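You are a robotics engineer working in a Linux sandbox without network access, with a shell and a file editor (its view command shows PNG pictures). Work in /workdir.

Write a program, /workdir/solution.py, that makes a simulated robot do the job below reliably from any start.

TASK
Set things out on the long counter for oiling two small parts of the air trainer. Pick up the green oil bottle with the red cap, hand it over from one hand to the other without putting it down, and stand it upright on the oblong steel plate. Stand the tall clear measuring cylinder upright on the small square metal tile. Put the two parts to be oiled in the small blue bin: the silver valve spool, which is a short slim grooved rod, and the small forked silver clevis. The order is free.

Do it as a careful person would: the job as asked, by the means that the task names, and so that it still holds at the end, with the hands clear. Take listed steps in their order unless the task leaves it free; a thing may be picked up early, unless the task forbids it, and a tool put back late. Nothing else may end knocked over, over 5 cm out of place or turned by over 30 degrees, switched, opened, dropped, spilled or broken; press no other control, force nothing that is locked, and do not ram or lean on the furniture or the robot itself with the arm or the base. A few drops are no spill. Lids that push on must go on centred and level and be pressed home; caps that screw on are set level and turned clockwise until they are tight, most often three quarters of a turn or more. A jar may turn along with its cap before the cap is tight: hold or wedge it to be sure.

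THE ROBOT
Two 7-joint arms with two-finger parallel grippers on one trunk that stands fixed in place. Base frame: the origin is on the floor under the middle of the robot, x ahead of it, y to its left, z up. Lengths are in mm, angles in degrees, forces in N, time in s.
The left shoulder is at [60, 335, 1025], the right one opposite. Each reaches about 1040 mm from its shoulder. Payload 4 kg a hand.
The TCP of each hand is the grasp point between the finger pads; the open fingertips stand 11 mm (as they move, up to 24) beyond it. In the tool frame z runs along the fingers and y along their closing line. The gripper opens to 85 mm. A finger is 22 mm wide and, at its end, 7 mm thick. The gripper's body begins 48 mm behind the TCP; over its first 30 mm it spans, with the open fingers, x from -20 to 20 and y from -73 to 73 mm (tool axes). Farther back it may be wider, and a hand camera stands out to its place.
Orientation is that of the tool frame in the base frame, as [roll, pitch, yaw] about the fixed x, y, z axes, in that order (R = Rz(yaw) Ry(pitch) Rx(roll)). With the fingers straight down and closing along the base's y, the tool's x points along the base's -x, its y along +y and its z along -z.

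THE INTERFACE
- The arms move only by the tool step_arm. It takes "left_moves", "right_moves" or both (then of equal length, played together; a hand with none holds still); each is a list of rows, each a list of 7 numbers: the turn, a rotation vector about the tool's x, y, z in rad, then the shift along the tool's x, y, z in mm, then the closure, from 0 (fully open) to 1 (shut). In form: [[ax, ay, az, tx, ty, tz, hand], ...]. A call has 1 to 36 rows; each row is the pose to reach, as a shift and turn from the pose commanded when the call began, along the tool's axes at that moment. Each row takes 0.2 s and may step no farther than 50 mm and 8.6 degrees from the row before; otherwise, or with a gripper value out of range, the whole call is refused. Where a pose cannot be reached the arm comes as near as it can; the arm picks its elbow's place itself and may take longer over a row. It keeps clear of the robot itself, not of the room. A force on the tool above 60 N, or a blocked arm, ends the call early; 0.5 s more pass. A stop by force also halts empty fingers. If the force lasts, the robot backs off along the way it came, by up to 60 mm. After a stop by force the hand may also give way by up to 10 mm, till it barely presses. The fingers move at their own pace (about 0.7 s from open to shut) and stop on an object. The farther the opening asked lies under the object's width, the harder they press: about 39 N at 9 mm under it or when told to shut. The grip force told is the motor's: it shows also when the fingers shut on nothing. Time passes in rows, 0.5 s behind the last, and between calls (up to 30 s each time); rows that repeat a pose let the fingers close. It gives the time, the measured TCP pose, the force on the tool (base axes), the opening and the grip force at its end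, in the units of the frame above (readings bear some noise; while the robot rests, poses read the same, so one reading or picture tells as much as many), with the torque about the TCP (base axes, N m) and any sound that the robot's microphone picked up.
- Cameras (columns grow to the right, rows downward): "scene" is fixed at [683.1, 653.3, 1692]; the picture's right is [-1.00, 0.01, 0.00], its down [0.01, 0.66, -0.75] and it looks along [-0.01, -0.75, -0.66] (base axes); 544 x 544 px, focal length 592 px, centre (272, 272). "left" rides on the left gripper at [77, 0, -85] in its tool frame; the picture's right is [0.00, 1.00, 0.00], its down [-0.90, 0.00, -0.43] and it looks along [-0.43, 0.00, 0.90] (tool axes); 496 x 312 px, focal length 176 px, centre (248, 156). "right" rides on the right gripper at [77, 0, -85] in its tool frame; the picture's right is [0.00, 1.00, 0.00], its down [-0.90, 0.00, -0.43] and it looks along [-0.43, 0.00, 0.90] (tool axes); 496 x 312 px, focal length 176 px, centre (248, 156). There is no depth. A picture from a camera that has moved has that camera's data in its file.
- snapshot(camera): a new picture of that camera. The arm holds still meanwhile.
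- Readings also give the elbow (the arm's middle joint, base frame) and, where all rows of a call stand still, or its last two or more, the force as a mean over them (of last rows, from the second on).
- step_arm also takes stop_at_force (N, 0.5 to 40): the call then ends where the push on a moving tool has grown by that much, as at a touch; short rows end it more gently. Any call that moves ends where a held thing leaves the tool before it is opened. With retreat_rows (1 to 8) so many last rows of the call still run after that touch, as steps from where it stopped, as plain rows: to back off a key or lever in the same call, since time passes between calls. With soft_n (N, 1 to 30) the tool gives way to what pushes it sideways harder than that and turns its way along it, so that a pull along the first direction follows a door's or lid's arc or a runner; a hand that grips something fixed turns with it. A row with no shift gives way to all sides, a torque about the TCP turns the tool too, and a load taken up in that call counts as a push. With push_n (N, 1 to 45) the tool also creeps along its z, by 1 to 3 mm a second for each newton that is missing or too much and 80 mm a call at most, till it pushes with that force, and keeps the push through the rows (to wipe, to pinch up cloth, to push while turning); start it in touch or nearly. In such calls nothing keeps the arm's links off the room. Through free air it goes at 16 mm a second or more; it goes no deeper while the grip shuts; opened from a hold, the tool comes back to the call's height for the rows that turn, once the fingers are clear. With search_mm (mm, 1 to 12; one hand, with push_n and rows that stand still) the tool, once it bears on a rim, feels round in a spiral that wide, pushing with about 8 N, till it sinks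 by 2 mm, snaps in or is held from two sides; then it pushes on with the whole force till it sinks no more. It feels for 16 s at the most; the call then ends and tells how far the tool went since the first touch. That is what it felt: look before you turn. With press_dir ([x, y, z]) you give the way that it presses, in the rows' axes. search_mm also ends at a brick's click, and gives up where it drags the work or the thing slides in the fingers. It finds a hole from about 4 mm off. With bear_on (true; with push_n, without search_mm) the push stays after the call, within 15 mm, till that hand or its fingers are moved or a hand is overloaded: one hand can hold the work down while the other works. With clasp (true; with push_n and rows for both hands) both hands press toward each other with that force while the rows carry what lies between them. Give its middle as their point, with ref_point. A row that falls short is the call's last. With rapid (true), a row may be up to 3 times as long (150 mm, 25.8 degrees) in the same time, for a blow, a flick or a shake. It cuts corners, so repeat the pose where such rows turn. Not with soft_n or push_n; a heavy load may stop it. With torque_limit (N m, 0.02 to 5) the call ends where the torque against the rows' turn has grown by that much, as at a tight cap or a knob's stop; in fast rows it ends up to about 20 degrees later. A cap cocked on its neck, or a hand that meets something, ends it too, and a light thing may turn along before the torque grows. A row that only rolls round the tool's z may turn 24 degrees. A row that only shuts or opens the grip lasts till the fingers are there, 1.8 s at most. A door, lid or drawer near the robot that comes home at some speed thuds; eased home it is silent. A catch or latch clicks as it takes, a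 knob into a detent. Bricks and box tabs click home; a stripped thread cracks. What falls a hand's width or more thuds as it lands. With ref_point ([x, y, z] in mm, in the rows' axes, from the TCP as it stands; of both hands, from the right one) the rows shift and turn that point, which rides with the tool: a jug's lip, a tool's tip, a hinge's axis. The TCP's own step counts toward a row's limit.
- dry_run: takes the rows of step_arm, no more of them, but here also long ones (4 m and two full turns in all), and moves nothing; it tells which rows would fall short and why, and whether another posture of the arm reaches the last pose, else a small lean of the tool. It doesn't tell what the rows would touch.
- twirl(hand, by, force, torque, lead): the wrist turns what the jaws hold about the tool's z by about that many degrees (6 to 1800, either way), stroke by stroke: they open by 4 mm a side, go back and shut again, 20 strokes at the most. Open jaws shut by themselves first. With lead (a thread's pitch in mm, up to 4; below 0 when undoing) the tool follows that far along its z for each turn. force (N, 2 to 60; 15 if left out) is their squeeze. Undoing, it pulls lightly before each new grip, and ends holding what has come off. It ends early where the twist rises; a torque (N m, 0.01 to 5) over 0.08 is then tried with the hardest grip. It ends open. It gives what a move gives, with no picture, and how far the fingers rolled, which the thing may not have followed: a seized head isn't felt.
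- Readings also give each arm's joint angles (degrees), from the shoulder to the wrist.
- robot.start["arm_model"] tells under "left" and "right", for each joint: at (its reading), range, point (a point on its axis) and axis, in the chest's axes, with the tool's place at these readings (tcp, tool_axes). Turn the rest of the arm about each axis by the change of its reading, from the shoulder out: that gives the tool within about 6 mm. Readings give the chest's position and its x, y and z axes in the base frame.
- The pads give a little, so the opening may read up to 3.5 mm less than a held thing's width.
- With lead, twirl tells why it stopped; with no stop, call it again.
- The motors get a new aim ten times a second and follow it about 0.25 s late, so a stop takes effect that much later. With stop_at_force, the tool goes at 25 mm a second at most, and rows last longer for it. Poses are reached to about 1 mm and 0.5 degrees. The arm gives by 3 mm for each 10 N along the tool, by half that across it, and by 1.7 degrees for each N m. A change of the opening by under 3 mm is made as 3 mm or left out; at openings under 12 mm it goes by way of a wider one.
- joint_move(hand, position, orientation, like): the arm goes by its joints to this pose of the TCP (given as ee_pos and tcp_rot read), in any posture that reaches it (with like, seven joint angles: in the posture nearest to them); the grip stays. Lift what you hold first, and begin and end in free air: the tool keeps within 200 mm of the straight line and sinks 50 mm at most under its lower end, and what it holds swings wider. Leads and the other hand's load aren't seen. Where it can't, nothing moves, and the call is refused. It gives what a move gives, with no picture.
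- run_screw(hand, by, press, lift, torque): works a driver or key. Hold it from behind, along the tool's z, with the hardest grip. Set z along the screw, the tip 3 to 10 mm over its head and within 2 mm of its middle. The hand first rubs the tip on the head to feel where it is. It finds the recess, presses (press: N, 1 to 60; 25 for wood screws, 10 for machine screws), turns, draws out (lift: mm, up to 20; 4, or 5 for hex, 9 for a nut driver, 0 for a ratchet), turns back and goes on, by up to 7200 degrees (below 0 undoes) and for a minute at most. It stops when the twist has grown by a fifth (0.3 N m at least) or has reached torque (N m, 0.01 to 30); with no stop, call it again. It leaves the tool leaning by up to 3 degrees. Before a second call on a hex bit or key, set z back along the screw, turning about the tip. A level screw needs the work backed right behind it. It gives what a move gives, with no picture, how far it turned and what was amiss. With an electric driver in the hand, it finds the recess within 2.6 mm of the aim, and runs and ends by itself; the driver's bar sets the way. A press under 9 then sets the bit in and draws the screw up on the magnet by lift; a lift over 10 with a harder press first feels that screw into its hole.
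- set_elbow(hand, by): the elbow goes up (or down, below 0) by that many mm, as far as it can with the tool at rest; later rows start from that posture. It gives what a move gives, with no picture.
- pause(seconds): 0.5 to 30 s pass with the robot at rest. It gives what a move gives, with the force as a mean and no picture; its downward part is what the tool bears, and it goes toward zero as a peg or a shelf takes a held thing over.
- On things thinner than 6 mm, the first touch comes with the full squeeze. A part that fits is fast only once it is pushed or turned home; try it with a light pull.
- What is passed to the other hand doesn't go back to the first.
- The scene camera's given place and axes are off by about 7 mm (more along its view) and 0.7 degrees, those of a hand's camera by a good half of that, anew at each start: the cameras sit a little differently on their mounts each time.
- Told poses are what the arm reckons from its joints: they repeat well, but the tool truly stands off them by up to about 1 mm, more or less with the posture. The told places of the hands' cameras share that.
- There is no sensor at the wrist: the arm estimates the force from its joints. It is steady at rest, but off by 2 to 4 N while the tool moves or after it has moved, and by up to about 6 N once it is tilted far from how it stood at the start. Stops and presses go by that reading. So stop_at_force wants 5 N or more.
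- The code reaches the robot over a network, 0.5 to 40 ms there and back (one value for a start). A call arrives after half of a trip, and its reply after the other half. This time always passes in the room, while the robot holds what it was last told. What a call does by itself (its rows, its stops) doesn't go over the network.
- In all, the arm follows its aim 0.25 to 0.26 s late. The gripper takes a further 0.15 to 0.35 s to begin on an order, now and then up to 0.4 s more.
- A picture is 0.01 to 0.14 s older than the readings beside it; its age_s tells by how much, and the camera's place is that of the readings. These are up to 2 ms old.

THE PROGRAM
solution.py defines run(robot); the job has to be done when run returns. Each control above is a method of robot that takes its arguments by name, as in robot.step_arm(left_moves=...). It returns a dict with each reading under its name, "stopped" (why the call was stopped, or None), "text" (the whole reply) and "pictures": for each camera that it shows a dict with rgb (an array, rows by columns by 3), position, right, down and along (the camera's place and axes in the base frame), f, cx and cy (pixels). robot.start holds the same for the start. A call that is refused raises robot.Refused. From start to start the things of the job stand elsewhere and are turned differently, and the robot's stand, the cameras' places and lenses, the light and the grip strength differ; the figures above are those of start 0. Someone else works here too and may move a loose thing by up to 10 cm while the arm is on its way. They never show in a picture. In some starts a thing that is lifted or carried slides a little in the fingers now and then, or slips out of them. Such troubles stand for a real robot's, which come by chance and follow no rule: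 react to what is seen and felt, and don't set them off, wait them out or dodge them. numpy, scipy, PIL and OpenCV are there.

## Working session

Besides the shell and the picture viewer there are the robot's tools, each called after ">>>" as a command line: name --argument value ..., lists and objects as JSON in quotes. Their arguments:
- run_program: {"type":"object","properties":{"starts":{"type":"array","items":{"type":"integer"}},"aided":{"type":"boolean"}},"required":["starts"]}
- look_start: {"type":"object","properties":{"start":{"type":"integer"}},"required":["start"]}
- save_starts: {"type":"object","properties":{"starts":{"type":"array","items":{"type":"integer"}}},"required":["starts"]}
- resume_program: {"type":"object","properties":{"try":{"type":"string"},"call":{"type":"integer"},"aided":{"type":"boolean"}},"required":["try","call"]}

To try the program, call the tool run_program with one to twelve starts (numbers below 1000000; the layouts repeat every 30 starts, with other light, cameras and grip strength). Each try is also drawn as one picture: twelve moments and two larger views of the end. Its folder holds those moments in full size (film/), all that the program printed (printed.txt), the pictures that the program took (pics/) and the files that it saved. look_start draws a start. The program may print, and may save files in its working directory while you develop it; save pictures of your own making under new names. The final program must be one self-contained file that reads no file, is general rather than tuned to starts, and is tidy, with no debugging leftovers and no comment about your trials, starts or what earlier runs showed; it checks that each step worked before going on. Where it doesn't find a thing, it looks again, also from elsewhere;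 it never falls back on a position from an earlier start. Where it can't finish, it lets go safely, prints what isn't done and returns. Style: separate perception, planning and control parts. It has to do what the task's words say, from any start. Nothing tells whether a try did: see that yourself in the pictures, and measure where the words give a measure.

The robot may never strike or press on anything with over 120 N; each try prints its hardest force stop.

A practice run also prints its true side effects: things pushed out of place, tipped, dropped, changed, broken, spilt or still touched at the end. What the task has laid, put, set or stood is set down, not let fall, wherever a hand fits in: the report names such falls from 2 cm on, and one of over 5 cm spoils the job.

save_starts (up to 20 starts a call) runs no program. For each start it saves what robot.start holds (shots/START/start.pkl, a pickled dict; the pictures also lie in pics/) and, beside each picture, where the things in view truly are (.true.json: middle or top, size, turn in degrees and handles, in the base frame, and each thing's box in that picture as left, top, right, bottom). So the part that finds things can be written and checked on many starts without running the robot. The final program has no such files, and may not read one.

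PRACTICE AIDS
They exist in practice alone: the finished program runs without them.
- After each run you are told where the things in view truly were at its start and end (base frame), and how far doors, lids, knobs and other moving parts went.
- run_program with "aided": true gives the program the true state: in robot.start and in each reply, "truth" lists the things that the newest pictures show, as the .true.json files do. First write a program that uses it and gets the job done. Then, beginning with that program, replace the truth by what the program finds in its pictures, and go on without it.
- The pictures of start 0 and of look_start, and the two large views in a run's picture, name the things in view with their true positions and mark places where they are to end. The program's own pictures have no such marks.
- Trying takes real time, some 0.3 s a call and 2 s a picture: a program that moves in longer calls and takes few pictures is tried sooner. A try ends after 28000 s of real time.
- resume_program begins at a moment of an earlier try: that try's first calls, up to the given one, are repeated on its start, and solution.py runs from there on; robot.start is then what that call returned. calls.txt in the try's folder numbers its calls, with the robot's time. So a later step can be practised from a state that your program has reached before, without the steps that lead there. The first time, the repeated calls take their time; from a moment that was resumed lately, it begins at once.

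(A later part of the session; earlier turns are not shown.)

```bash
cd /workdir/dev; cat parts/30_control.py; cat parts/90_truth.py
```

```text
# --------------------------------------------------------------------------
# Control: the arms
# --------------------------------------------------------------------------

SQUEEZE = 11.0
TOUCH_FORCE = 6.0
BUMP_FORCE = 12.0
MOST_ROWS = 36
REFUSED = "was refused a move"


class Setback(Exception):
    """A step didn't work out; the job gets the hands free, looks again and plans anew."""


class Body:
    """The two arms: their readings, their loads and their elementary moves."""

    def __init__(self, robot):
        self.robot = robot
        self.reading = robot.start
        chest = np.array(robot.start["chest position"])
        self.arms = {hand: Arm(robot.start["arm_model"][hand], chest) for hand in HANDS}
        self.closure = dict.fromkeys(HANDS, 0.0)
        self.held = dict.fromkeys(HANDS)

    def joints(self, hand):
        return np.array(self.reading[f"{hand}_joint angles"])

    def opening(self, hand):
        return min(self.reading[f"{hand}_opening"], FULL_OPENING)

    def tool(self, hand):
        axes = Rotation.from_euler("xyz", self.reading[f"{hand}_tcp_rot"], degrees=True).as_matrix()
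        return np.array(self.reading[f"{hand}_ee_pos"]), axes

    def pose(self, hand):
        return pose_of(*self.tool(hand))

    def load(self, hand):
        return self.held[hand].thing_at(*self.tool(hand))

    def balls(self, hand, loaded=True):
        load = self.held[hand] if loaded else None
        return np.vstack(self.arms[hand].balls(self.joints(hand), self.opening(hand), load))

    def feels(self, hand, grip):
        """Whether the fingers stand as they do with that grip's thing between them."""
        return -6 < self.opening(hand) - grip.width < 5

    def call(self, control, **arguments):
        """Runs a control and gives the reason why it stopped early, if it did."""
        try:
            self.reading = control(**arguments)
        except self.robot.Refused as refusal:
            return f"{REFUSED}: {refusal}"
        return self.reading["stopped"]

    def glide_through(self, hand, poses, feel=None):
        """Moves the tool through poses, one a row; with feel, only until it meets that force."""
        for first in range(0, len(poses), MOST_ROWS):
            some, (position, axes) = poses[first:first + MOST_ROWS], self.tool(hand)
            turns = Rotation.from_matrix(axes.T @ tool_axes(some[:, 3], some[:, 4])).as_rotvec()
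            rows = np.column_stack([turns, (some[:, :3] - position) @ axes, np.full(len(some), self.closure[hand])])
            options = {"stop_at_force": feel} if feel else {}
            stopped = self.call(self.robot.step_arm, **{f"{hand}_moves": rows.tolist()}, **options)
            if stopped:
                return stopped
        return None

    def glide(self, hand, pose, step=12.0, feel=None):
        start = self.pose(hand)
        return self.glide_through(hand, between(start, start + pose_change(start, pose), step), feel)

    def swing(self, hand, leg):
        angles = Rotation.from_matrix(leg.axes).as_euler("xyz", degrees=True)
        return self.call(self.robot.joint_move, hand=hand, position=leg.position.tolist(),
                         orientation=angles.tolist(), like=leg.joints.tolist())

    def set_opening(self, hand, opening):
        closure = float(np.clip(1 - opening / FULL_OPENING, 0, 1))
        if closure != self.closure[hand]:
            self.closure[hand] = closure
            self.call(self.robot.step_arm, **{f"{hand}_moves": [[0, 0, 0, 0, 0, 0, closure]] * 3})


# --------------------------------------------------------------------------
# Control: the job
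# --------------------------------------------------------------------------

LOOKOUTS = (
    {"left": ((430, 150, 1250, 0, 65), (670, 130, 1220, -8, 55), (560, 10, 1210, -65, 62)),
     "right": ((430, -430, 1250, 0, 65), (620, -470, 1230, -10, 50), (580, -230, 1210, 65, 62))},
    {"left": ((470, 260, 1150, -20, 75), (770, 200, 1150, -5, 55), (700, -40, 1150, -30, 55)),
     "right": ((450, -150, 1150, 25, 75), (760, -300, 1150, 0, 55), (560, -600, 1150, -25, 70))},
)
MOST_ROUNDS = 30
MOST_STAGES = 45
MOST_LEGS = 15
TRIES = 3
DEEPEST_SINK = 60.0


class Job:
    """Does the four transfers, looking before, during and after each step."""

    def __init__(self, robot):
        self.body = Body(robot)
        self.world = World()
        self.giver = None
        self.keeper = None
        self.failures = []
        self.ways_out = {}
        self.second_thoughts = 2

    @property
    def planner(self):
        return Planner(self.body.arms, self.world.things, self.giver, self.keeper, self.failures)

    def space(self, hand, blind=False):
        return Space(self.body.arms[hand], self.world.things, self.body.balls(OTHER[hand]), blind)

    # Looking

    def snap(self, camera):
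        picture = self.body.robot.snapshot(camera=camera)["pictures"][camera]
        return self.world.view(camera, picture, np.vstack([self.body.balls(hand, loaded=False) for hand in HANDS]))

    def look(self):
        """Brings the things and the loads up to date, and tells whether anything has changed."""
        body, views = self.body, [self.snap(camera) for camera in CAMERAS]
        changed, loads = False, {}
        for hand, grip in body.held.items():
            if grip:
                load, (position, axes) = body.load(hand), body.tool(hand)
                loads[grip.name] = seen = self.world.in_hand(load, hand, axes, views) if grip.name in PROFILES else load
                if seen is not load:
                    body.held[hand], changed = grip.holding(seen.centre, position, axes), True
        return self.world.update(views, loads) or changed

    def survey(self):
        """Looks from several places for the things that aren't known, and from others if that isn't enough."""
        views = []
        for lookouts in LOOKOUTS:
            missing = [name for name in SIZES if name not in self.world.things]
            if not missing:
                return
            for hand in HANDS if self.world.things else ():
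                with suppress(Setback):
                    self.park(hand)
            for hand in HANDS:
                self.body.set_opening(hand, FULL_OPENING)
                for pose in (*lookouts[hand], PARKED[hand]):
                    with suppress(Setback):
                        self.travel(hand, np.array(pose, float), blind=True)
                        views.append(self.snap(hand))
            views.append(self.snap("scene"))
            self.world.find(missing, views)

    # Moving

    def check(self, hand, stopped=None):
        """Raises a setback if a hand has lost its load or a move was cut short."""
        for holder, grip in self.body.held.items():
            if grip and not self.body.feels(holder, grip):
                self.body.held[holder] = None
                opening = FULL_OPENING if grip.name in PROFILES else grip.width
                self.ways_out.setdefault(holder, (opening, raised(self.body.pose(holder), 130)))
                raise Setback(f"the {holder} hand has no hold of the {grip.name}")
        if stopped:
            raise Setback(f"the {hand} hand {stopped}")

    def travel(self, hand, pose, blind=False, watch=None):
        """Takes an empty hand to a pose through free air; calls watch at the halts on the way."""
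        body, barred, legs = self.body, [], []
        for _ in range(MOST_LEGS):
            legs = legs or self.space(hand, blind).legs(body.joints(hand), pose, body.opening(hand), barred, watch)
            if not legs:
                break
            leg = legs.pop(0)
            stopped = body.swing(hand, leg)
            if stopped and stopped.startswith(REFUSED):
                barred, legs = [*barred, leg.bound_for], []
                continue
            self.check(hand, stopped)
            if not legs:
                return
            if watch and watch():
                legs = []
        raise Setback(f"the {hand} hand has no free way")

    def park(self, hand):
        if length(pose_change(self.body.pose(hand), PARKED[hand])) > 10:
            self.travel(hand, PARKED[hand])

    def withdraw(self, hand):
        """Opens a hand and takes it out by the way that was noted for it."""
        if hand in self.ways_out:
            opening, pose = self.ways_out.pop(hand)
            self.body.held[hand] = None
            self.body.set_opening(hand, opening)
            if self.body.glide(hand, pose):
                self.body.glide(hand, pose, 4.0, BUMP_FORCE)

    def way(self, hand, aim, support):
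        """The choice of aim that the load can be hauled to, and the poses on the way there."""
        grip, start = self.body.held[hand], self.body.pose(hand)
        for _ in range(2 * TRIES):
            choice = (support is None or support in self.world.things) and aim(grip, start)
            if not choice:
                break
            goal = grip.hovering(choice.pose)
            if length(pose_change(start, goal)) < 4:
                return choice, ()
            poses = self.space(hand).haul(self.body.joints(hand), start, goal, grip, support)
            if poses is not None:
                return choice, poses
            self.failures.append((hand, choice.pose))
        raise Setback(f"the {hand} hand has no free way for the {grip.name}")

    def carry(self, hand, aim, support=None, fussy=True):
        """Takes a load in stages to just over the pose that aim chooses, and gives that choice."""
        body, poses = self.body, None
        for _ in range(MOST_STAGES):
            if self.look() or poses is None:
                if fussy and body.held[hand].precarious:
                    raise Setback(f"the load has slid too far in the {hand} hand")
                choice, poses = self.way(hand, aim, support)
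            if not len(poses):
                if support and not self.world.confirm(support):
                    raise Setback(f"the {support} isn't seen from close by")
                return choice
            stage, poses = np.split(poses, [self.space(hand).stage(poses, choice.grip)])
            self.check(hand, body.glide_through(hand, stage))
            if length((body.pose(hand) - stage[-1])[:3]) > 10:
                self.fail(choice, "falls short")
        raise Setback(f"the {hand} hand doesn't get there")

    def fail(self, choice, how):
        self.failures.append((choice.hand, choice.pose))
        raise Setback(f"the {choice.hand} hand {how} with the {choice.grip.name}")

    # Skills

    def grasp(self, choice, locate):
        """Comes up to a thing, correcting by what locate gives after each look, and shuts the fingers on it."""
        body, hand, grip = self.body, choice.hand, choice.grip
        planned, door = locate(), backed_off(choice.pose, APPROACH)

        def aim():
            thing = locate()
            turn = 0 if thing.standing else wrap(thing.yaw - planned.yaw, 180)
            if length(thing.centre - planned.centre) > 9 or abs(turn) > 12:
                raise Setback(f"the {grip.name} isn't where it was")
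            return grip.poses(thing.centre, choice.pose[3] + turn, choice.pose[4])

        def watch():
            changed = self.look()
            aim()
            return changed

        body.set_opening(hand, grip.opening)
        try:
            self.travel(hand, door, watch=watch)
        except Setback:
            self.failures.append((hand, choice.pose))
            raise
        for distance in (35, 0):
            self.look()
            pose = backed_off(aim(), distance)
            if grip.name in self.world.things and not self.world.confirm(grip.name):
                raise Setback(f"the {grip.name} isn't seen from close by")
            self.ways_out[hand] = grip.opening, door
            body.glide(hand, pose, 8.0, BUMP_FORCE)
            self.check(hand)
            if length((body.pose(hand) - pose)[:3]) > 4:
                self.fail(choice, "can't get at its place")
        body.set_opening(hand, grip.width + 5)
        body.set_opening(hand, grip.width - SQUEEZE)
        if not body.feels(hand, grip):
            if body.opening(hand) < grip.width - SQUEEZE + 3:
                self.world.forget(grip.name)
            self.fail(choice, "has missed its grip")
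        body.held[hand] = grip.holding(locate().centre, *body.tool(hand))

    def pick_up(self, choice):
        hand, name = choice.hand, choice.grip.name
        self.park(OTHER[hand])
        self.grasp(choice, lambda: self.world.things[name])
        draw = self.planner.draw(hand, self.world.things[name])
        del self.world.things[name], self.ways_out[hand]
        pose = self.body.pose(hand) + draw
        if length(draw) > 0:
            self.check(hand, self.body.glide(hand, pose, 4.0))
        self.check(hand, self.body.glide(hand, raised(pose, choice.grip.lift), 7.0))

    def hand_over(self, take):
        """The giver offers the bottle over the counter, and lets go once the other hand holds it."""
        body, giver, receiver = self.body, take.hand, OTHER[take.hand]
        self.giver = giver
        meeting = self.planner.meeting(take, body.pose(giver))
        if not meeting:
            self.fail(take, "finds no place to meet the other")
        self.carry(giver, lambda grip, _: meeting.adapted_to(grip))
        choice = self.planner.take_over(receiver, body.held[giver], body.load(giver), body.balls(giver, loaded=False))
        if not choice:
            self.fail(meeting, "leaves the other no room")
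        self.grasp(choice, lambda: body.load(giver))
        del self.ways_out[receiver]
        self.ways_out[giver] = FULL_OPENING, backed_off(body.pose(giver), APPROACH)
        self.withdraw(giver)
        self.check(receiver)
        self.look()
        if body.load(receiver).foot < COUNTER + 3:
            raise Setback("the bottle has sunk onto the counter")
        self.keeper = receiver

    def set_down(self, choice):
        """Sinks a load until it rests, lets go and backs off."""
        body, hand, pose = self.body, choice.hand, choice.pose.copy()
        surface = pose[2] - choice.grip.hang(pose[4])
        for _ in range(TRIES):
            before = body.pose(hand)[2]
            if before < pose[2] + 12 or not body.glide(hand, raised(pose, 11), 4.0, TOUCH_FORCE):
                body.glide(hand, raised(pose, -DEEPEST_SINK), 1.0, TOUCH_FORCE)
            self.check(hand)
            height = body.pose(hand)[2]
            if height > pose[2] + 4:
                self.look()
                pose[2] = surface + body.held[hand].hang(pose[4])
            borne_again = height > before - 1.5
            if height < pose[2] + (LEAST_SLIDE + 3 if borne_again else 4):
                return self.release(hand, surface, choice.grip.opening, backed_off(body.pose(hand), APPROACH))
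        return self.fail(choice, "meets something on the way down")

    def release(self, hand, surface, opening, way_out):
        load = self.body.load(hand)
        self.ways_out[hand] = opening, way_out
        self.withdraw(hand)
        self.world.things[load.name] = come_to_rest(load, surface)
        self.look()
        self.world.confirm(load.name)

    def stand_on_goal(self, hand):
        goal = GOALS[self.body.held[hand].name]
        self.set_down(self.carry(hand, lambda grip, start: self.planner.onto_goal(hand, grip, start[3]), goal))

    def lay_in_bin(self, hand):
        body, box = self.body, self.world.things.get("bin")

        def aim(grip, start):
            if length(self.world.things["bin"].centre - box.centre) > 5:
                body.held[hand] = grip.holding(body.load(hand).centre - 4 * UP, *body.tool(hand))
                raise Setback(f"the bin has moved, so the {grip.name} may hang lower than reckoned")
            return self.planner.into_bin(hand, grip, start[3])

        choice = self.carry(hand, aim, "bin")
        body.glide(hand, raised(choice.pose, -1), 3.0, TOUCH_FORCE)
        self.check(hand)
        floor = self.world.things["bin"].seat
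        if body.pose(hand)[2] > max(choice.pose[2] + 4, floor + choice.grip.hang(choice.pose[4]) + 17):
            body.glide(hand, choice.grip.hovering(choice.pose), 8.0)
            self.fail(choice, "meets something in the bin")
        self.release(hand, floor, choice.grip.width + 6, raised(choice.pose, OVER_BIN))

    def put_aside(self, hand, place=None):
        """Leaves a load on bare counter: at a place, or as near as can be."""
        def aim(grip, start):
            planner = self.planner
            return planner.stand(hand, grip, place, start[3]) if place else planner.put_aside(hand, grip, start)

        self.set_down(self.carry(hand, aim, fussy=False))

    def insist(self, hand, action, *arguments):
        """Does something with a load, and again after a setback while the hand still holds it."""
        for tries_left in reversed(range(TRIES)):
            try:
                return action(*arguments)
            except Setback as setback:
                if not (tries_left and self.body.held[hand]):
                    raise
                print(f"Trying again: {setback}.")
                self.withdraw(OTHER[hand])

    def transfer(self, choice):
        hand, name = choice.hand, choice.grip.name
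        self.pick_up(choice)
        if choice.aside:
            return self.put_aside(hand, choice.aside if choice.aside.standing else None)
        if choice.leave.hand != hand:
            self.insist(hand, self.hand_over, choice)
            self.park(hand)
            hand = OTHER[hand]
        return self.insist(hand, self.lay_in_bin if name in PARTS else self.stand_on_goal, hand)

    # The whole

    def undone(self):
        things = self.world.things
        return [name for name in GOALS if not in_place(name, things) or (name == "bottle" and not self.keeper)]

    def get_free(self):
        """Leaves any load in a safe place and takes both hands out from among the things."""
        for hand in list(self.ways_out):
            self.withdraw(hand)
        for hand in HANDS:
            if self.body.held[hand]:
                try:
                    self.park(OTHER[hand])
                    self.insist(hand, self.put_aside, hand)
                except Setback:
                    self.let_down(hand)

    def let_down(self, hand):
        """Sinks a load straight down until it meets something, and lets go there."""
        body = self.body
        if body.held[hand]:
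            pose = body.pose(hand)
            pose[2] = COUNTER + body.held[hand].hang(pose[4]) - 10
            body.glide(hand, pose, 2.0, TOUCH_FORCE)
            self.ways_out[hand] = body.held[hand].opening, backed_off(body.pose(hand), APPROACH)
        self.withdraw(hand)

    def round(self):
        """Does the next open step, or checks the result; tells whether there is nothing left to do."""
        if any(name not in self.world.things for name in (*GOALS, *GOALS.values())):
            self.survey()
        names = [name for name in self.undone() if {name, GOALS[name]} <= set(self.world.things)]
        choice = names and self.planner.next_take(names)
        if choice:
            self.transfer(choice)
            return False
        undone = self.undone()
        for hand in HANDS:
            self.park(hand)
        self.look()
        for name in GOALS:
            self.world.confirm(name)
        if undone and self.second_thoughts:
            self.second_thoughts -= 1
            for name in undone:
                self.world.things.pop(name, None)
            return False
        return self.undone() == undone

    def do(self):
        for _ in range(MOST_ROUNDS):
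            try:
                if self.round():
                    break
            except Setback as setback:
                print(f"Planning anew: {setback}.")
                self.get_free()
                self.look()


def run(robot):
    job = Job(robot)
    try:
        job.do()
    except Exception as error:
        print(f"Giving up: {error!r}.")
        for hand in HANDS:
            job.let_down(hand)
    for name in job.undone():
        print(f"Not done: the {name} isn't known to be set out on or in the {GOALS[name]}.")


# ---- development only: logs the calls and compares what the program believes with the truth
import pickle, sys, time, traceback, copy
np.set_printoptions(precision=1, suppress=True, linewidth=200)
NAMES={'air tool oil can':'bottle','steel slide plate':'plate','measuring cylinder':'cylinder','polished metal tile':'tile','valve spool':'spool','rod clevis':'clevis','parts bin':'bin','power supply box':'supply','valve body':'valve'}
TRUTH={}
RESUME={}
LOG=[]
LOOKS=[]
class Proxy:
    def __init__(s,r): s.r=r; s.start={**RESUME.get('start',{}),**r.start}; s.Refused=r.Refused; s.note(r.start); LOG.append(('start',{},s.start,dict(TRUTH)))
    def note(s,rep):
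        for t in rep.get('truth',[]):
            if t['name'] in NAMES and 'centre' in t: TRUTH[NAMES[t['name']]]={**t,'call':len(LOG)}
            if t['name']=='bin blue' and TRUTH.get('bin',{}).get('call')!=len(LOG): TRUTH['bin']={'centre':[t['top'][0],t['top'][1],t['top'][2]+22],'yaw':t['yaw'],'tilt':0,'call':len(LOG)}
    def __getattr__(s,n):
        def f(**k):
            try: rep=getattr(s.r,n)(**k)
            except s.Refused as e:
                print('  after',len(LOG)-1,n,'REFUSED',str(e)[:90],np.array(k.get('position',0)),np.array(k.get('like',0))); raise
            s.note(rep)
            LOG.append((n,k,{a:b for a,b in rep.items() if a not in('truth',)},dict(TRUTH)))
            if rep['stopped'] and 'as much as' not in rep['stopped']: print('  call',len(LOG)-1,n,rep['stopped'][:90])
            return rep
        return f
def plain(t): return (t.name,np.array(t.centre),np.array(t.axis))
_look=Job.look; _transfer=Job.transfer; _find=World.find; SAID={}
def compare(job,things):
    for n,t in things.items():
        T=TRUTH.get(n)
        if T and len(LOG)-T['call']<=3:
            d=t.centre-np.array(T['centre'])
            if n not in BYSTANDERS and length(d)>6 and length(d-SAID.get(n,0))>3: print('  call',len(LOG)-1,'WRONG',n,d,'tilt',T['tilt']); SAID[n]=d
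def look(s):
    before={n:plain(t) for n,t in s.world.things.items()}; hb={h:(g.name,g.width,g.centre,g.axis,g.up) for h,g in s.body.held.items() if g}; old=dict(s.body.held)
    r=_look(s)
    LOOKS.append(dict(call=len(LOG),before=before,held=hb,after={n:plain(t) for n,t in s.world.things.items()},held_after={h:(g.name,g.width,g.centre,g.axis,g.up) for h,g in s.body.held.items() if g},fits={},mounts=s.world.mounts))
    for n,t in s.world.things.items():
        if n in before and length(t.centre-before[n][1])>9: print('  call',len(LOG)-1,'moved',n,t.centre-before[n][1])
    for h,g in s.body.held.items():
        if g and length(g.centre-old[h].centre)>5: print('  call',len(LOG)-1,'slid',g.name,'to %.0f'%g.height)
    compare(s,{**s.world.things,**{g.name:s.body.load(h) for h,g in s.body.held.items() if g and g.name in PROFILES}})
    return r
def transfer(s,c):
    print(len(LOG)-1,c.grip.name,c.hand[0],'%.0f'%c.score,'aside' if c.aside else ''); return _transfer(s,c)
def find(s,names,views):
    _find(s,names,views)
    for n in names:
        if n not in s.things: print('  NOT FOUND',n)
        elif n in TRUTH and length(s.things[n].centre-TRUTH[n]['centre'])>7: print('  find WRONG',n,s.things[n].centre-TRUTH[n]['centre'])
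Job.look=look; Job.transfer=transfer; World.find=find
_do=Job.do
def do(s):
    if RESUME:
        s.laid=set(RESUME['laid']); s.keeper=RESUME['keeper']; s.world.mounts={k:np.array(v) for k,v in RESUME['mounts'].items()}
        s.world.things={n:Thing(n,np.array(c),np.array(a)) for n,(c,a) in RESUME['things'].items()}; s.body.closure={h:1-s.body.opening(h)/85 for h in HANDS}
        exec(RESUME['code'],{**globals(),'s':s})
    try: _do(s)
    except Exception: traceback.print_exc(file=sys.stdout); raise
Job.do=do
_run=run
def run(robot):
    t=time.process_time()
    try: _run(Proxy(robot))
    finally: pickle.dump(LOG,open('log.pkl','wb')); pickle.dump(LOOKS,open('looks.pkl','wb')); print('calls',len(LOG),'looks',len(LOOKS),'cpu %.0f'%(time.process_time()-t))
```

>>> run_program --starts '[19,15,34,35,36,37]' --aided true

```text
start 19: the program ran to its end; ended at 369 s after 326 calls; force stops 0; side effects: none; picture: runs/017_start19/film.png
truly, at the start (base frame, mm): air tool oil can middle [475.0, -435.0, 985.0], turned -52.0 degrees; steel slide plate middle [739.0, -118.0, 906.0], turned -175.0 degrees; measuring cylinder middle [710.0, -371.0, 985.0], turned -70.0 degrees; polished metal tile middle [750.0, 71.0, 904.0], turned -46.0 degrees; valve spool middle [780.0, 268.0, 983.0], turned -90.0 degrees; bin blue top [554.0, -71.0, 903.0], turned -86.0 degrees; rod clevis middle [582.0, -305.0, 910.0], turned 169.0 degrees; parts bin middle [554.0, -71.0, 925.0], turned -86.0 degrees; power supply box middle [776.0, 269.0, 937.0], turned -98.0 degrees
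truly, at the end (base frame, mm): air tool oil can middle [739.0, -117.0, 997.0], turned -17.0 degrees; steel slide plate middle [739.0, -118.0, 906.0], turned -175.0 degrees; measuring cylinder middle [749.0, 71.0, 994.0], turned -67.0 degrees; polished metal tile middle [750.0, 71.0, 904.0], turned -46.0 degrees; valve spool middle [550.0, -50.0, 911.0], turned -174.0 degrees; bin blue top [554.0, -71.0, 903.0], turned -86.0 degrees; rod clevis middle [558.0, -90.0, 913.0], turned 139.0 degrees; counter reset button middle [703.0, 470.0, 1108.0], slid to -0.0 (shut 0.0, open 5.0); relay box stop button middle [703.0, 525.0, 1108.0], slid to -0.0 (shut 0.0, open 5.0); relay box start button middle [703.0, 580.0, 1108.0], slid to -0.0 (shut 0.0, open 5.0)
truly, parts that move: counter reset button slides from 0 (shut) to 5 (open) mm: -0 at the start, -0 to -0 on the way, -0 at the end; relay box stop button slides from 0 (shut) to 5 (open) mm: -0 at the start, -0 to -0 on the way, -0 at the end; relay box start button slides from 0 (shut) to 5 (open) mm: -0 at the start, -0 to -0 on the way, -0 at the end; air motor lever turns from -28 (shut) to 28 (open) degrees: 0 at the start, 0 to 0 on the way, 0 at the end; fourth cupboard right door turns from 0 (shut) to 100 (open) degrees: 0 at the start, 0 to 0 on the way, 0 at the end
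17 bottle r 15 
126 clevis r 21 
195 cylinder r 36 
258 spool l 3 
calls 327 looks 68 cpu 122

start 15: the program ran to its end; ended at 314 s after 289 calls; force stops 0; side effects: none; picture: runs/017_start15/film.png
truly, at the start (base frame, mm): air tool oil can middle [659.0, -400.0, 985.0], turned -89.0 degrees; steel slide plate middle [855.0, -279.0, 906.0], turned 134.0 degrees; measuring cylinder middle [696.0, -232.0, 985.0], turned -45.0 degrees; polished metal tile middle [537.0, 51.0, 904.0], turned 13.0 degrees; valve spool middle [780.0, 191.0, 983.0], turned -90.0 degrees; bin blue top [775.0, 25.0, 903.0], turned 27.0 degrees; rod clevis middle [543.0, -206.0, 910.0], turned 133.0 degrees
truly, at the end (base frame, mm): air tool oil can middle [855.0, -281.0, 997.0], turned -161.0 degrees; steel slide plate middle [855.0, -279.0, 906.0], turned 134.0 degrees; measuring cylinder middle [538.0, 52.0, 994.0], turned -44.0 degrees; polished metal tile middle [537.0, 51.0, 904.0], turned 13.0 degrees; valve spool middle [756.0, 18.0, 911.0], turned -67.0 degrees; bin blue top [775.0, 25.0, 903.0], turned 27.0 degrees; rod clevis middle [809.0, 44.0, 913.0], turned 116.0 degrees; relay box stop button middle [703.0, 475.0, 1108.0], slid to -0.0 (shut 0.0, open 5.0); relay box start button middle [703.0, 530.0, 1108.0], slid to -0.0 (shut 0.0, open 5.0)
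truly, parts that move: counter reset button slides from 0 (shut) to 5 (open) mm: -0 at the start, -0 to -0 on the way, -0 at the end; relay box stop button slides from 0 (shut) to 5 (open) mm: -0 at the start, -0 to -0 on the way, -0 at the end; relay box start button slides from 0 (shut) to 5 (open) mm: -0 at the start, -0 to -0 on the way, -0 at the end; fourth cupboard right door turns from 0 (shut) to 100 (open) degrees: 0 at the start, 0 to 0 on the way, 0 at the end
17 cylinder r 33 
68 bottle l 7 
159 clevis r 3 
  call 213 moved clevis [18.8  9.9  0. ]
213 spool l -14 
calls 290 looks 59 cpu 75

start 34: the program ran to its end; ended at 310 s after 295 calls; force stops 0; side effects: none; picture: runs/017_start34/film.png
truly, at the start (base frame, mm): air tool oil can middle [563.0, -516.0, 985.0], turned 12.0 degrees; steel slide plate middle [765.0, -349.0, 906.0], turned 122.0 degrees; measuring cylinder middle [508.0, -18.0, 985.0], turned 150.0 degrees; polished metal tile middle [880.0, -7.0, 904.0], turned -112.0 degrees; valve spool middle [860.0, 320.0, 983.0], turned -90.0 degrees; bin blue top [639.0, 173.0, 903.0], turned 126.0 degrees; rod clevis middle [775.0, 77.0, 910.0], turned -100.0 degrees; parts bin middle [639.0, 173.0, 925.0], turned 126.0 degrees
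truly, at the end (base frame, mm): air tool oil can middle [765.0, -349.0, 997.0], turned -5.0 degrees; steel slide plate middle [765.0, -349.0, 906.0], turned 122.0 degrees; measuring cylinder middle [882.0, -7.0, 994.0], turned 174.0 degrees; polished metal tile middle [880.0, -7.0, 904.0], turned -112.0 degrees; valve spool middle [631.0, 175.0, 911.0], turned -99.0 degrees; bin blue top [639.0, 173.0, 903.0], turned 126.0 degrees; rod clevis middle [657.0, 171.0, 913.0], turned -98.0 degrees; relay box stop button middle [703.0, 525.0, 1108.0], slid to -0.0 (shut 0.0, open 5.0); relay box start button middle [703.0, 580.0, 1108.0], slid to -0.0 (shut 0.0, open 5.0)
truly, parts that move: counter reset button slides from 0 (shut) to 5 (open) mm: -0 at the start, -0 to -0 on the way, -0 at the end; relay box stop button slides from 0 (shut) to 5 (open) mm: -0 at the start, -0 to -0 on the way, -0 at the end; relay box start button slides from 0 (shut) to 5 (open) mm: -0 at the start, -0 to -0 on the way, -0 at the end; air motor lever turns from -28 (shut) to 28 (open) degrees: 0 at the start, 0 to 0 on the way, 0 at the end; relay box power switch turns from 0 (shut) to 90 (open) degrees: 0 at the start, 0 to 0 on the way, 0 at the end; air trainer valve lever turns from -28 (shut) to 28 (open) degrees: -28 at the start, -28 to -28 on the way, -28 at the end
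17 cylinder l 32 
64 bottle l -3 
157 clevis l 21 
228 spool l -4 
calls 296 looks 60 cpu 74

start 35: the program ran to its end; ended at 399 s after 368 calls; force stops 0; side effects: none; picture: runs/017_start35/film.png
truly, at the start (base frame, mm): air tool oil can middle [481.0, -211.0, 985.0], turned 128.0 degrees; steel slide plate middle [821.0, -142.0, 906.0], turned -23.0 degrees; measuring cylinder middle [640.0, -366.0, 985.0], turned 56.0 degrees; polished metal tile middle [832.0, 184.0, 904.0], turned -128.0 degrees; valve spool middle [832.0, 370.0, 983.0], turned -90.0 degrees; bin blue top [620.0, 130.0, 903.0], turned 175.0 degrees; rod clevis middle [463.0, 76.0, 910.0], turned -169.0 degrees; parts bin middle [620.0, 130.0, 925.0], turned 175.0 degrees
truly, at the end (base frame, mm): air tool oil can middle [820.0, -140.0, 997.0], turned 2.0 degrees; steel slide plate middle [821.0, -142.0, 906.0], turned -23.0 degrees; measuring cylinder middle [833.0, 185.0, 994.0], turned 96.0 degrees; polished metal tile middle [832.0, 184.0, 904.0], turned -128.0 degrees; valve spool middle [638.0, 130.0, 911.0], turned -96.0 degrees; bin blue top [620.0, 130.0, 903.0], turned 175.0 degrees; rod clevis middle [604.0, 127.0, 913.0], turned -140.0 degrees; counter reset button middle [703.0, 520.0, 1108.0], slid to -0.0 (shut 0.0, open 5.0); relay box stop button middle [703.0, 575.0, 1108.0], slid to -0.0 (shut 0.0, open 5.0); relay box start button middle [703.0, 630.0, 1108.0], slid to -0.0 (shut 0.0, open 5.0)
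truly, parts that move: counter reset button slides from 0 (shut) to 5 (open) mm: -0 at the start, -0 to -0 on the way, -0 at the end; relay box stop button slides from 0 (shut) to 5 (open) mm: -0 at the start, -0 to -0 on the way, -0 at the end; relay box start button slides from 0 (shut) to 5 (open) mm: -0 at the start, -0 to -0 on the way, -0 at the end; relay box power switch turns from 0 (shut) to 90 (open) degrees: 0 at the start, 0 to 0 on the way, 0 at the end; air trainer valve lever turns from -28 (shut) to 28 (open) degrees: -28 at the start, -28 to -28 on the way, -28 at the end
  NOT FOUND spool
35 bottle l 18 
  call 62 slid bottle to 143
Trying again: the load has slid too far in the left hand.
Trying again: the load has slid too far in the left hand.
Planning anew: the load has slid too far in the left hand.
  call 79 slid bottle to 166
87 bottle l 48 
170 cylinder l 36 
  call 229 WRONG spool [-0.6 -7.   0. ] tilt 0
236 clevis l 19 
302 spool l 4 
  call 364 moved spool [-9.   1.9  0. ]
calls 369 looks 75 cpu 106

start 36: the program ran to its end; ended at 327 s after 324 calls; force stops 0; side effects: none; picture: runs/017_start36/film.png
truly, at the start (base frame, mm): air tool oil can middle [545.0, -572.0, 985.0], turned -22.0 degrees; steel slide plate middle [701.0, -252.0, 906.0], turned 170.0 degrees; measuring cylinder middle [475.0, -455.0, 985.0], turned 160.0 degrees; polished metal tile middle [867.0, -40.0, 904.0], turned -99.0 degrees; valve spool middle [780.0, 217.0, 983.0], turned -90.0 degrees; bin blue top [499.0, -129.0, 903.0], turned 101.0 degrees; rod clevis middle [468.0, -8.0, 910.0], turned -74.0 degrees; parts bin middle [499.0, -129.0, 925.0], turned 101.0 degrees
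truly, at the end (base frame, mm): air tool oil can middle [701.0, -252.0, 997.0], turned 170.0 degrees; steel slide plate middle [701.0, -252.0, 906.0], turned 170.0 degrees; measuring cylinder middle [866.0, -39.0, 994.0], turned -177.0 degrees; polished metal tile middle [867.0, -40.0, 904.0], turned -99.0 degrees; valve spool middle [499.0, -126.0, 911.0], turned 146.0 degrees; bin blue top [499.0, -129.0, 903.0], turned 101.0 degrees; rod clevis middle [489.0, -146.0, 913.0], turned -34.0 degrees; counter reset button middle [703.0, 470.0, 1108.0], slid to -0.0 (shut 0.0, open 5.0); relay box stop button middle [703.0, 525.0, 1108.0], slid to -0.0 (shut 0.0, open 5.0); relay box start button middle [703.0, 580.0, 1108.0], slid to -0.0 (shut 0.0, open 5.0)
truly, parts that move: counter reset button slides from 0 (shut) to 5 (open) mm: -0 at the start, -0 to -0 on the way, -0 at the end; relay box stop button slides from 0 (shut) to 5 (open) mm: -0 at the start, -0 to -0 on the way, -0 at the end; relay box start button slides from 0 (shut) to 5 (open) mm: -0 at the start, -0 to -0 on the way, -0 at the end; fourth cupboard right door turns from 0 (shut) to 100 (open) degrees: 0 at the start, 0 to 0 on the way, 0 at the end
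17 cylinder l 36 
84 bottle r 11 
188 clevis r 21 
253 spool l -1 
  call 319 WRONG spool [3.4 5.1 0. ] tilt 68
calls 325 looks 67 cpu 72

start 37: the program ran to its end; ended at 1228 s after 814 calls; force stops 0; side effects: none; picture: runs/017_start37/film.png
truly, at the start (base frame, mm): air tool oil can middle [710.0, -389.0, 985.0], turned 22.0 degrees; steel slide plate middle [699.0, -172.0, 906.0], turned 85.0 degrees; measuring cylinder middle [452.0, -401.0, 985.0], turned 15.0 degrees; polished metal tile middle [599.0, -185.0, 904.0], turned -87.0 degrees; valve spool middle [670.0, 320.0, 983.0], turned -90.0 degrees; bin blue top [476.0, -3.0, 903.0], turned -99.0 degrees; rod clevis middle [563.0, 104.0, 910.0], turned 53.0 degrees; parts bin middle [476.0, -3.0, 925.0], turned -99.0 degrees; power supply box middle [666.0, 321.0, 937.0], turned -98.0 degrees
truly, at the end (base frame, mm): air tool oil can middle [710.0, -389.0, 985.0], turned 22.0 degrees; steel slide plate middle [699.0, -172.0, 906.0], turned 85.0 degrees; measuring cylinder middle [599.0, -185.0, 994.0], turned 34.0 degrees; polished metal tile middle [599.0, -185.0, 904.0], turned -86.0 degrees; valve spool middle [670.0, 320.0, 983.0], turned -90.0 degrees; bin blue top [476.0, -3.0, 903.0], turned -99.0 degrees; rod clevis middle [494.0, -1.0, 913.0], turned 35.0 degrees; counter reset button middle [703.0, 470.0, 1108.0], slid to -0.0 (shut 0.0, open 5.0); relay box stop button middle [703.0, 525.0, 1108.0], slid to -0.0 (shut 0.0, open 5.0); relay box start button middle [703.0, 580.0, 1108.0], slid to -0.0 (shut 0.0, open 5.0); power supply box middle [666.0, 321.0, 937.0], turned -98.0 degrees; valve body middle [670.0, -480.0, 917.0], turned -90.0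 degrees
truly, parts that move: counter reset button slides from 0 (shut) to 5 (open) mm: -0 at the start, -0 to -0 on the way, -0 at the end; relay box stop button slides from 0 (shut) to 5 (open) mm: -0 at the start, -0 to -0 on the way, -0 at the end; relay box start button slides from 0 (shut) to 5 (open) mm: -0 at the start, -0 to -0 on the way, -0 at the end; fourth cupboard right door turns from 0 (shut) to 100 (open) degrees: 0 at the start, 0 to 0 on the way, 0 at the end
  find WRONG supply [412.  121.4   0.5]
  NOT FOUND plate
  find WRONG tile [ 97.6 -25.5   0.5]
  NOT FOUND spool
  NOT FOUND plate
  NOT FOUND spool
35 cylinder l 36 
  call 40 moved supply [ -1.9 -22.8   0. ]
  call 40 WRONG tile [ 97.6 -25.5   0.5] tilt 0
  call 71 moved tile [-98.5  25.5   0. ]
  NOT FOUND plate
  NOT FOUND spool
  NOT FOUND plate
  find WRONG spool [ -74.6 -533.   -66. ]
128 clevis r 31 
  call 133 WRONG spool [ -74.6 -533.   -66. ] tilt 0
  NOT FOUND plate
  NOT FOUND plate
231 spool r -33 
  call 244 moved spool [-19.   22.9   0. ]
  call 244 WRONG spool [ -93.6 -510.1  -66. ] tilt 0
Planning anew: the spool isn't where it was.
  NOT FOUND plate
  NOT FOUND plate
286 spool l -41 
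Planning anew: the left hand has missed its grip with the spool.
  NOT FOUND plate
  NOT FOUND spool
  NOT FOUND plate
  find WRONG spool [ -74.4 -532.   -66. ]
349 spool r -34 
  call 354 WRONG spool [ -74.4 -532.   -66. ] tilt 0
Planning anew: the spool isn't seen from close by.
  NOT FOUND plate
  NOT FOUND spool
  NOT FOUND plate
  find WRONG spool [ -74.4 -533.4  -66. ]
399 spool r -31 
Planning anew: the spool isn't seen from close by.
  NOT FOUND plate
  NOT FOUND spool
  NOT FOUND plate
  NOT FOUND spool
  NOT FOUND plate
  NOT FOUND spool
  NOT FOUND plate
  find WRONG spool [ -74.4 -533.4  -66. ]
487 spool r -31 
Planning anew: the right hand has missed its grip with the spool.
  NOT FOUND plate
  NOT FOUND spool
  NOT FOUND plate
  find WRONG spool [ -74.4 -533.4  -66. ]
546 spool r -55 
  call 559 moved spool [-19.2  22.9   0. ]
  call 559 WRONG spool [ -93.6 -510.5  -66. ] tilt 0
Planning anew: the spool isn't where it was.
  NOT FOUND plate
  NOT FOUND plate
601 spool l -64 
Planning anew: the left hand has missed its grip with the spool.
  NOT FOUND plate
  find WRONG spool [ -97.  -519.4  -66. ]
  NOT FOUND plate
664 spool r -39 
  call 669 WRONG spool [ -97.  -519.4  -66. ] tilt 0
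  call 681 moved spool [25.  -8.6  0. ]
  call 681 WRONG spool [ -72. -528.  -66.] tilt 0
Planning anew: the spool isn't where it was.
  NOT FOUND plate
  NOT FOUND plate
723 spool r -66 
Planning anew: the spool isn't seen from close by.
  NOT FOUND plate
  NOT FOUND spool
  NOT FOUND plate
  NOT FOUND spool
  NOT FOUND plate
  NOT FOUND spool
  NOT FOUND plate
  NOT FOUND spool
Not done: the bottle isn't known to be set out on or in the plate.
Not done: the spool isn't known to be set out on or in the bin.
calls 815 looks 66 cpu 243
```

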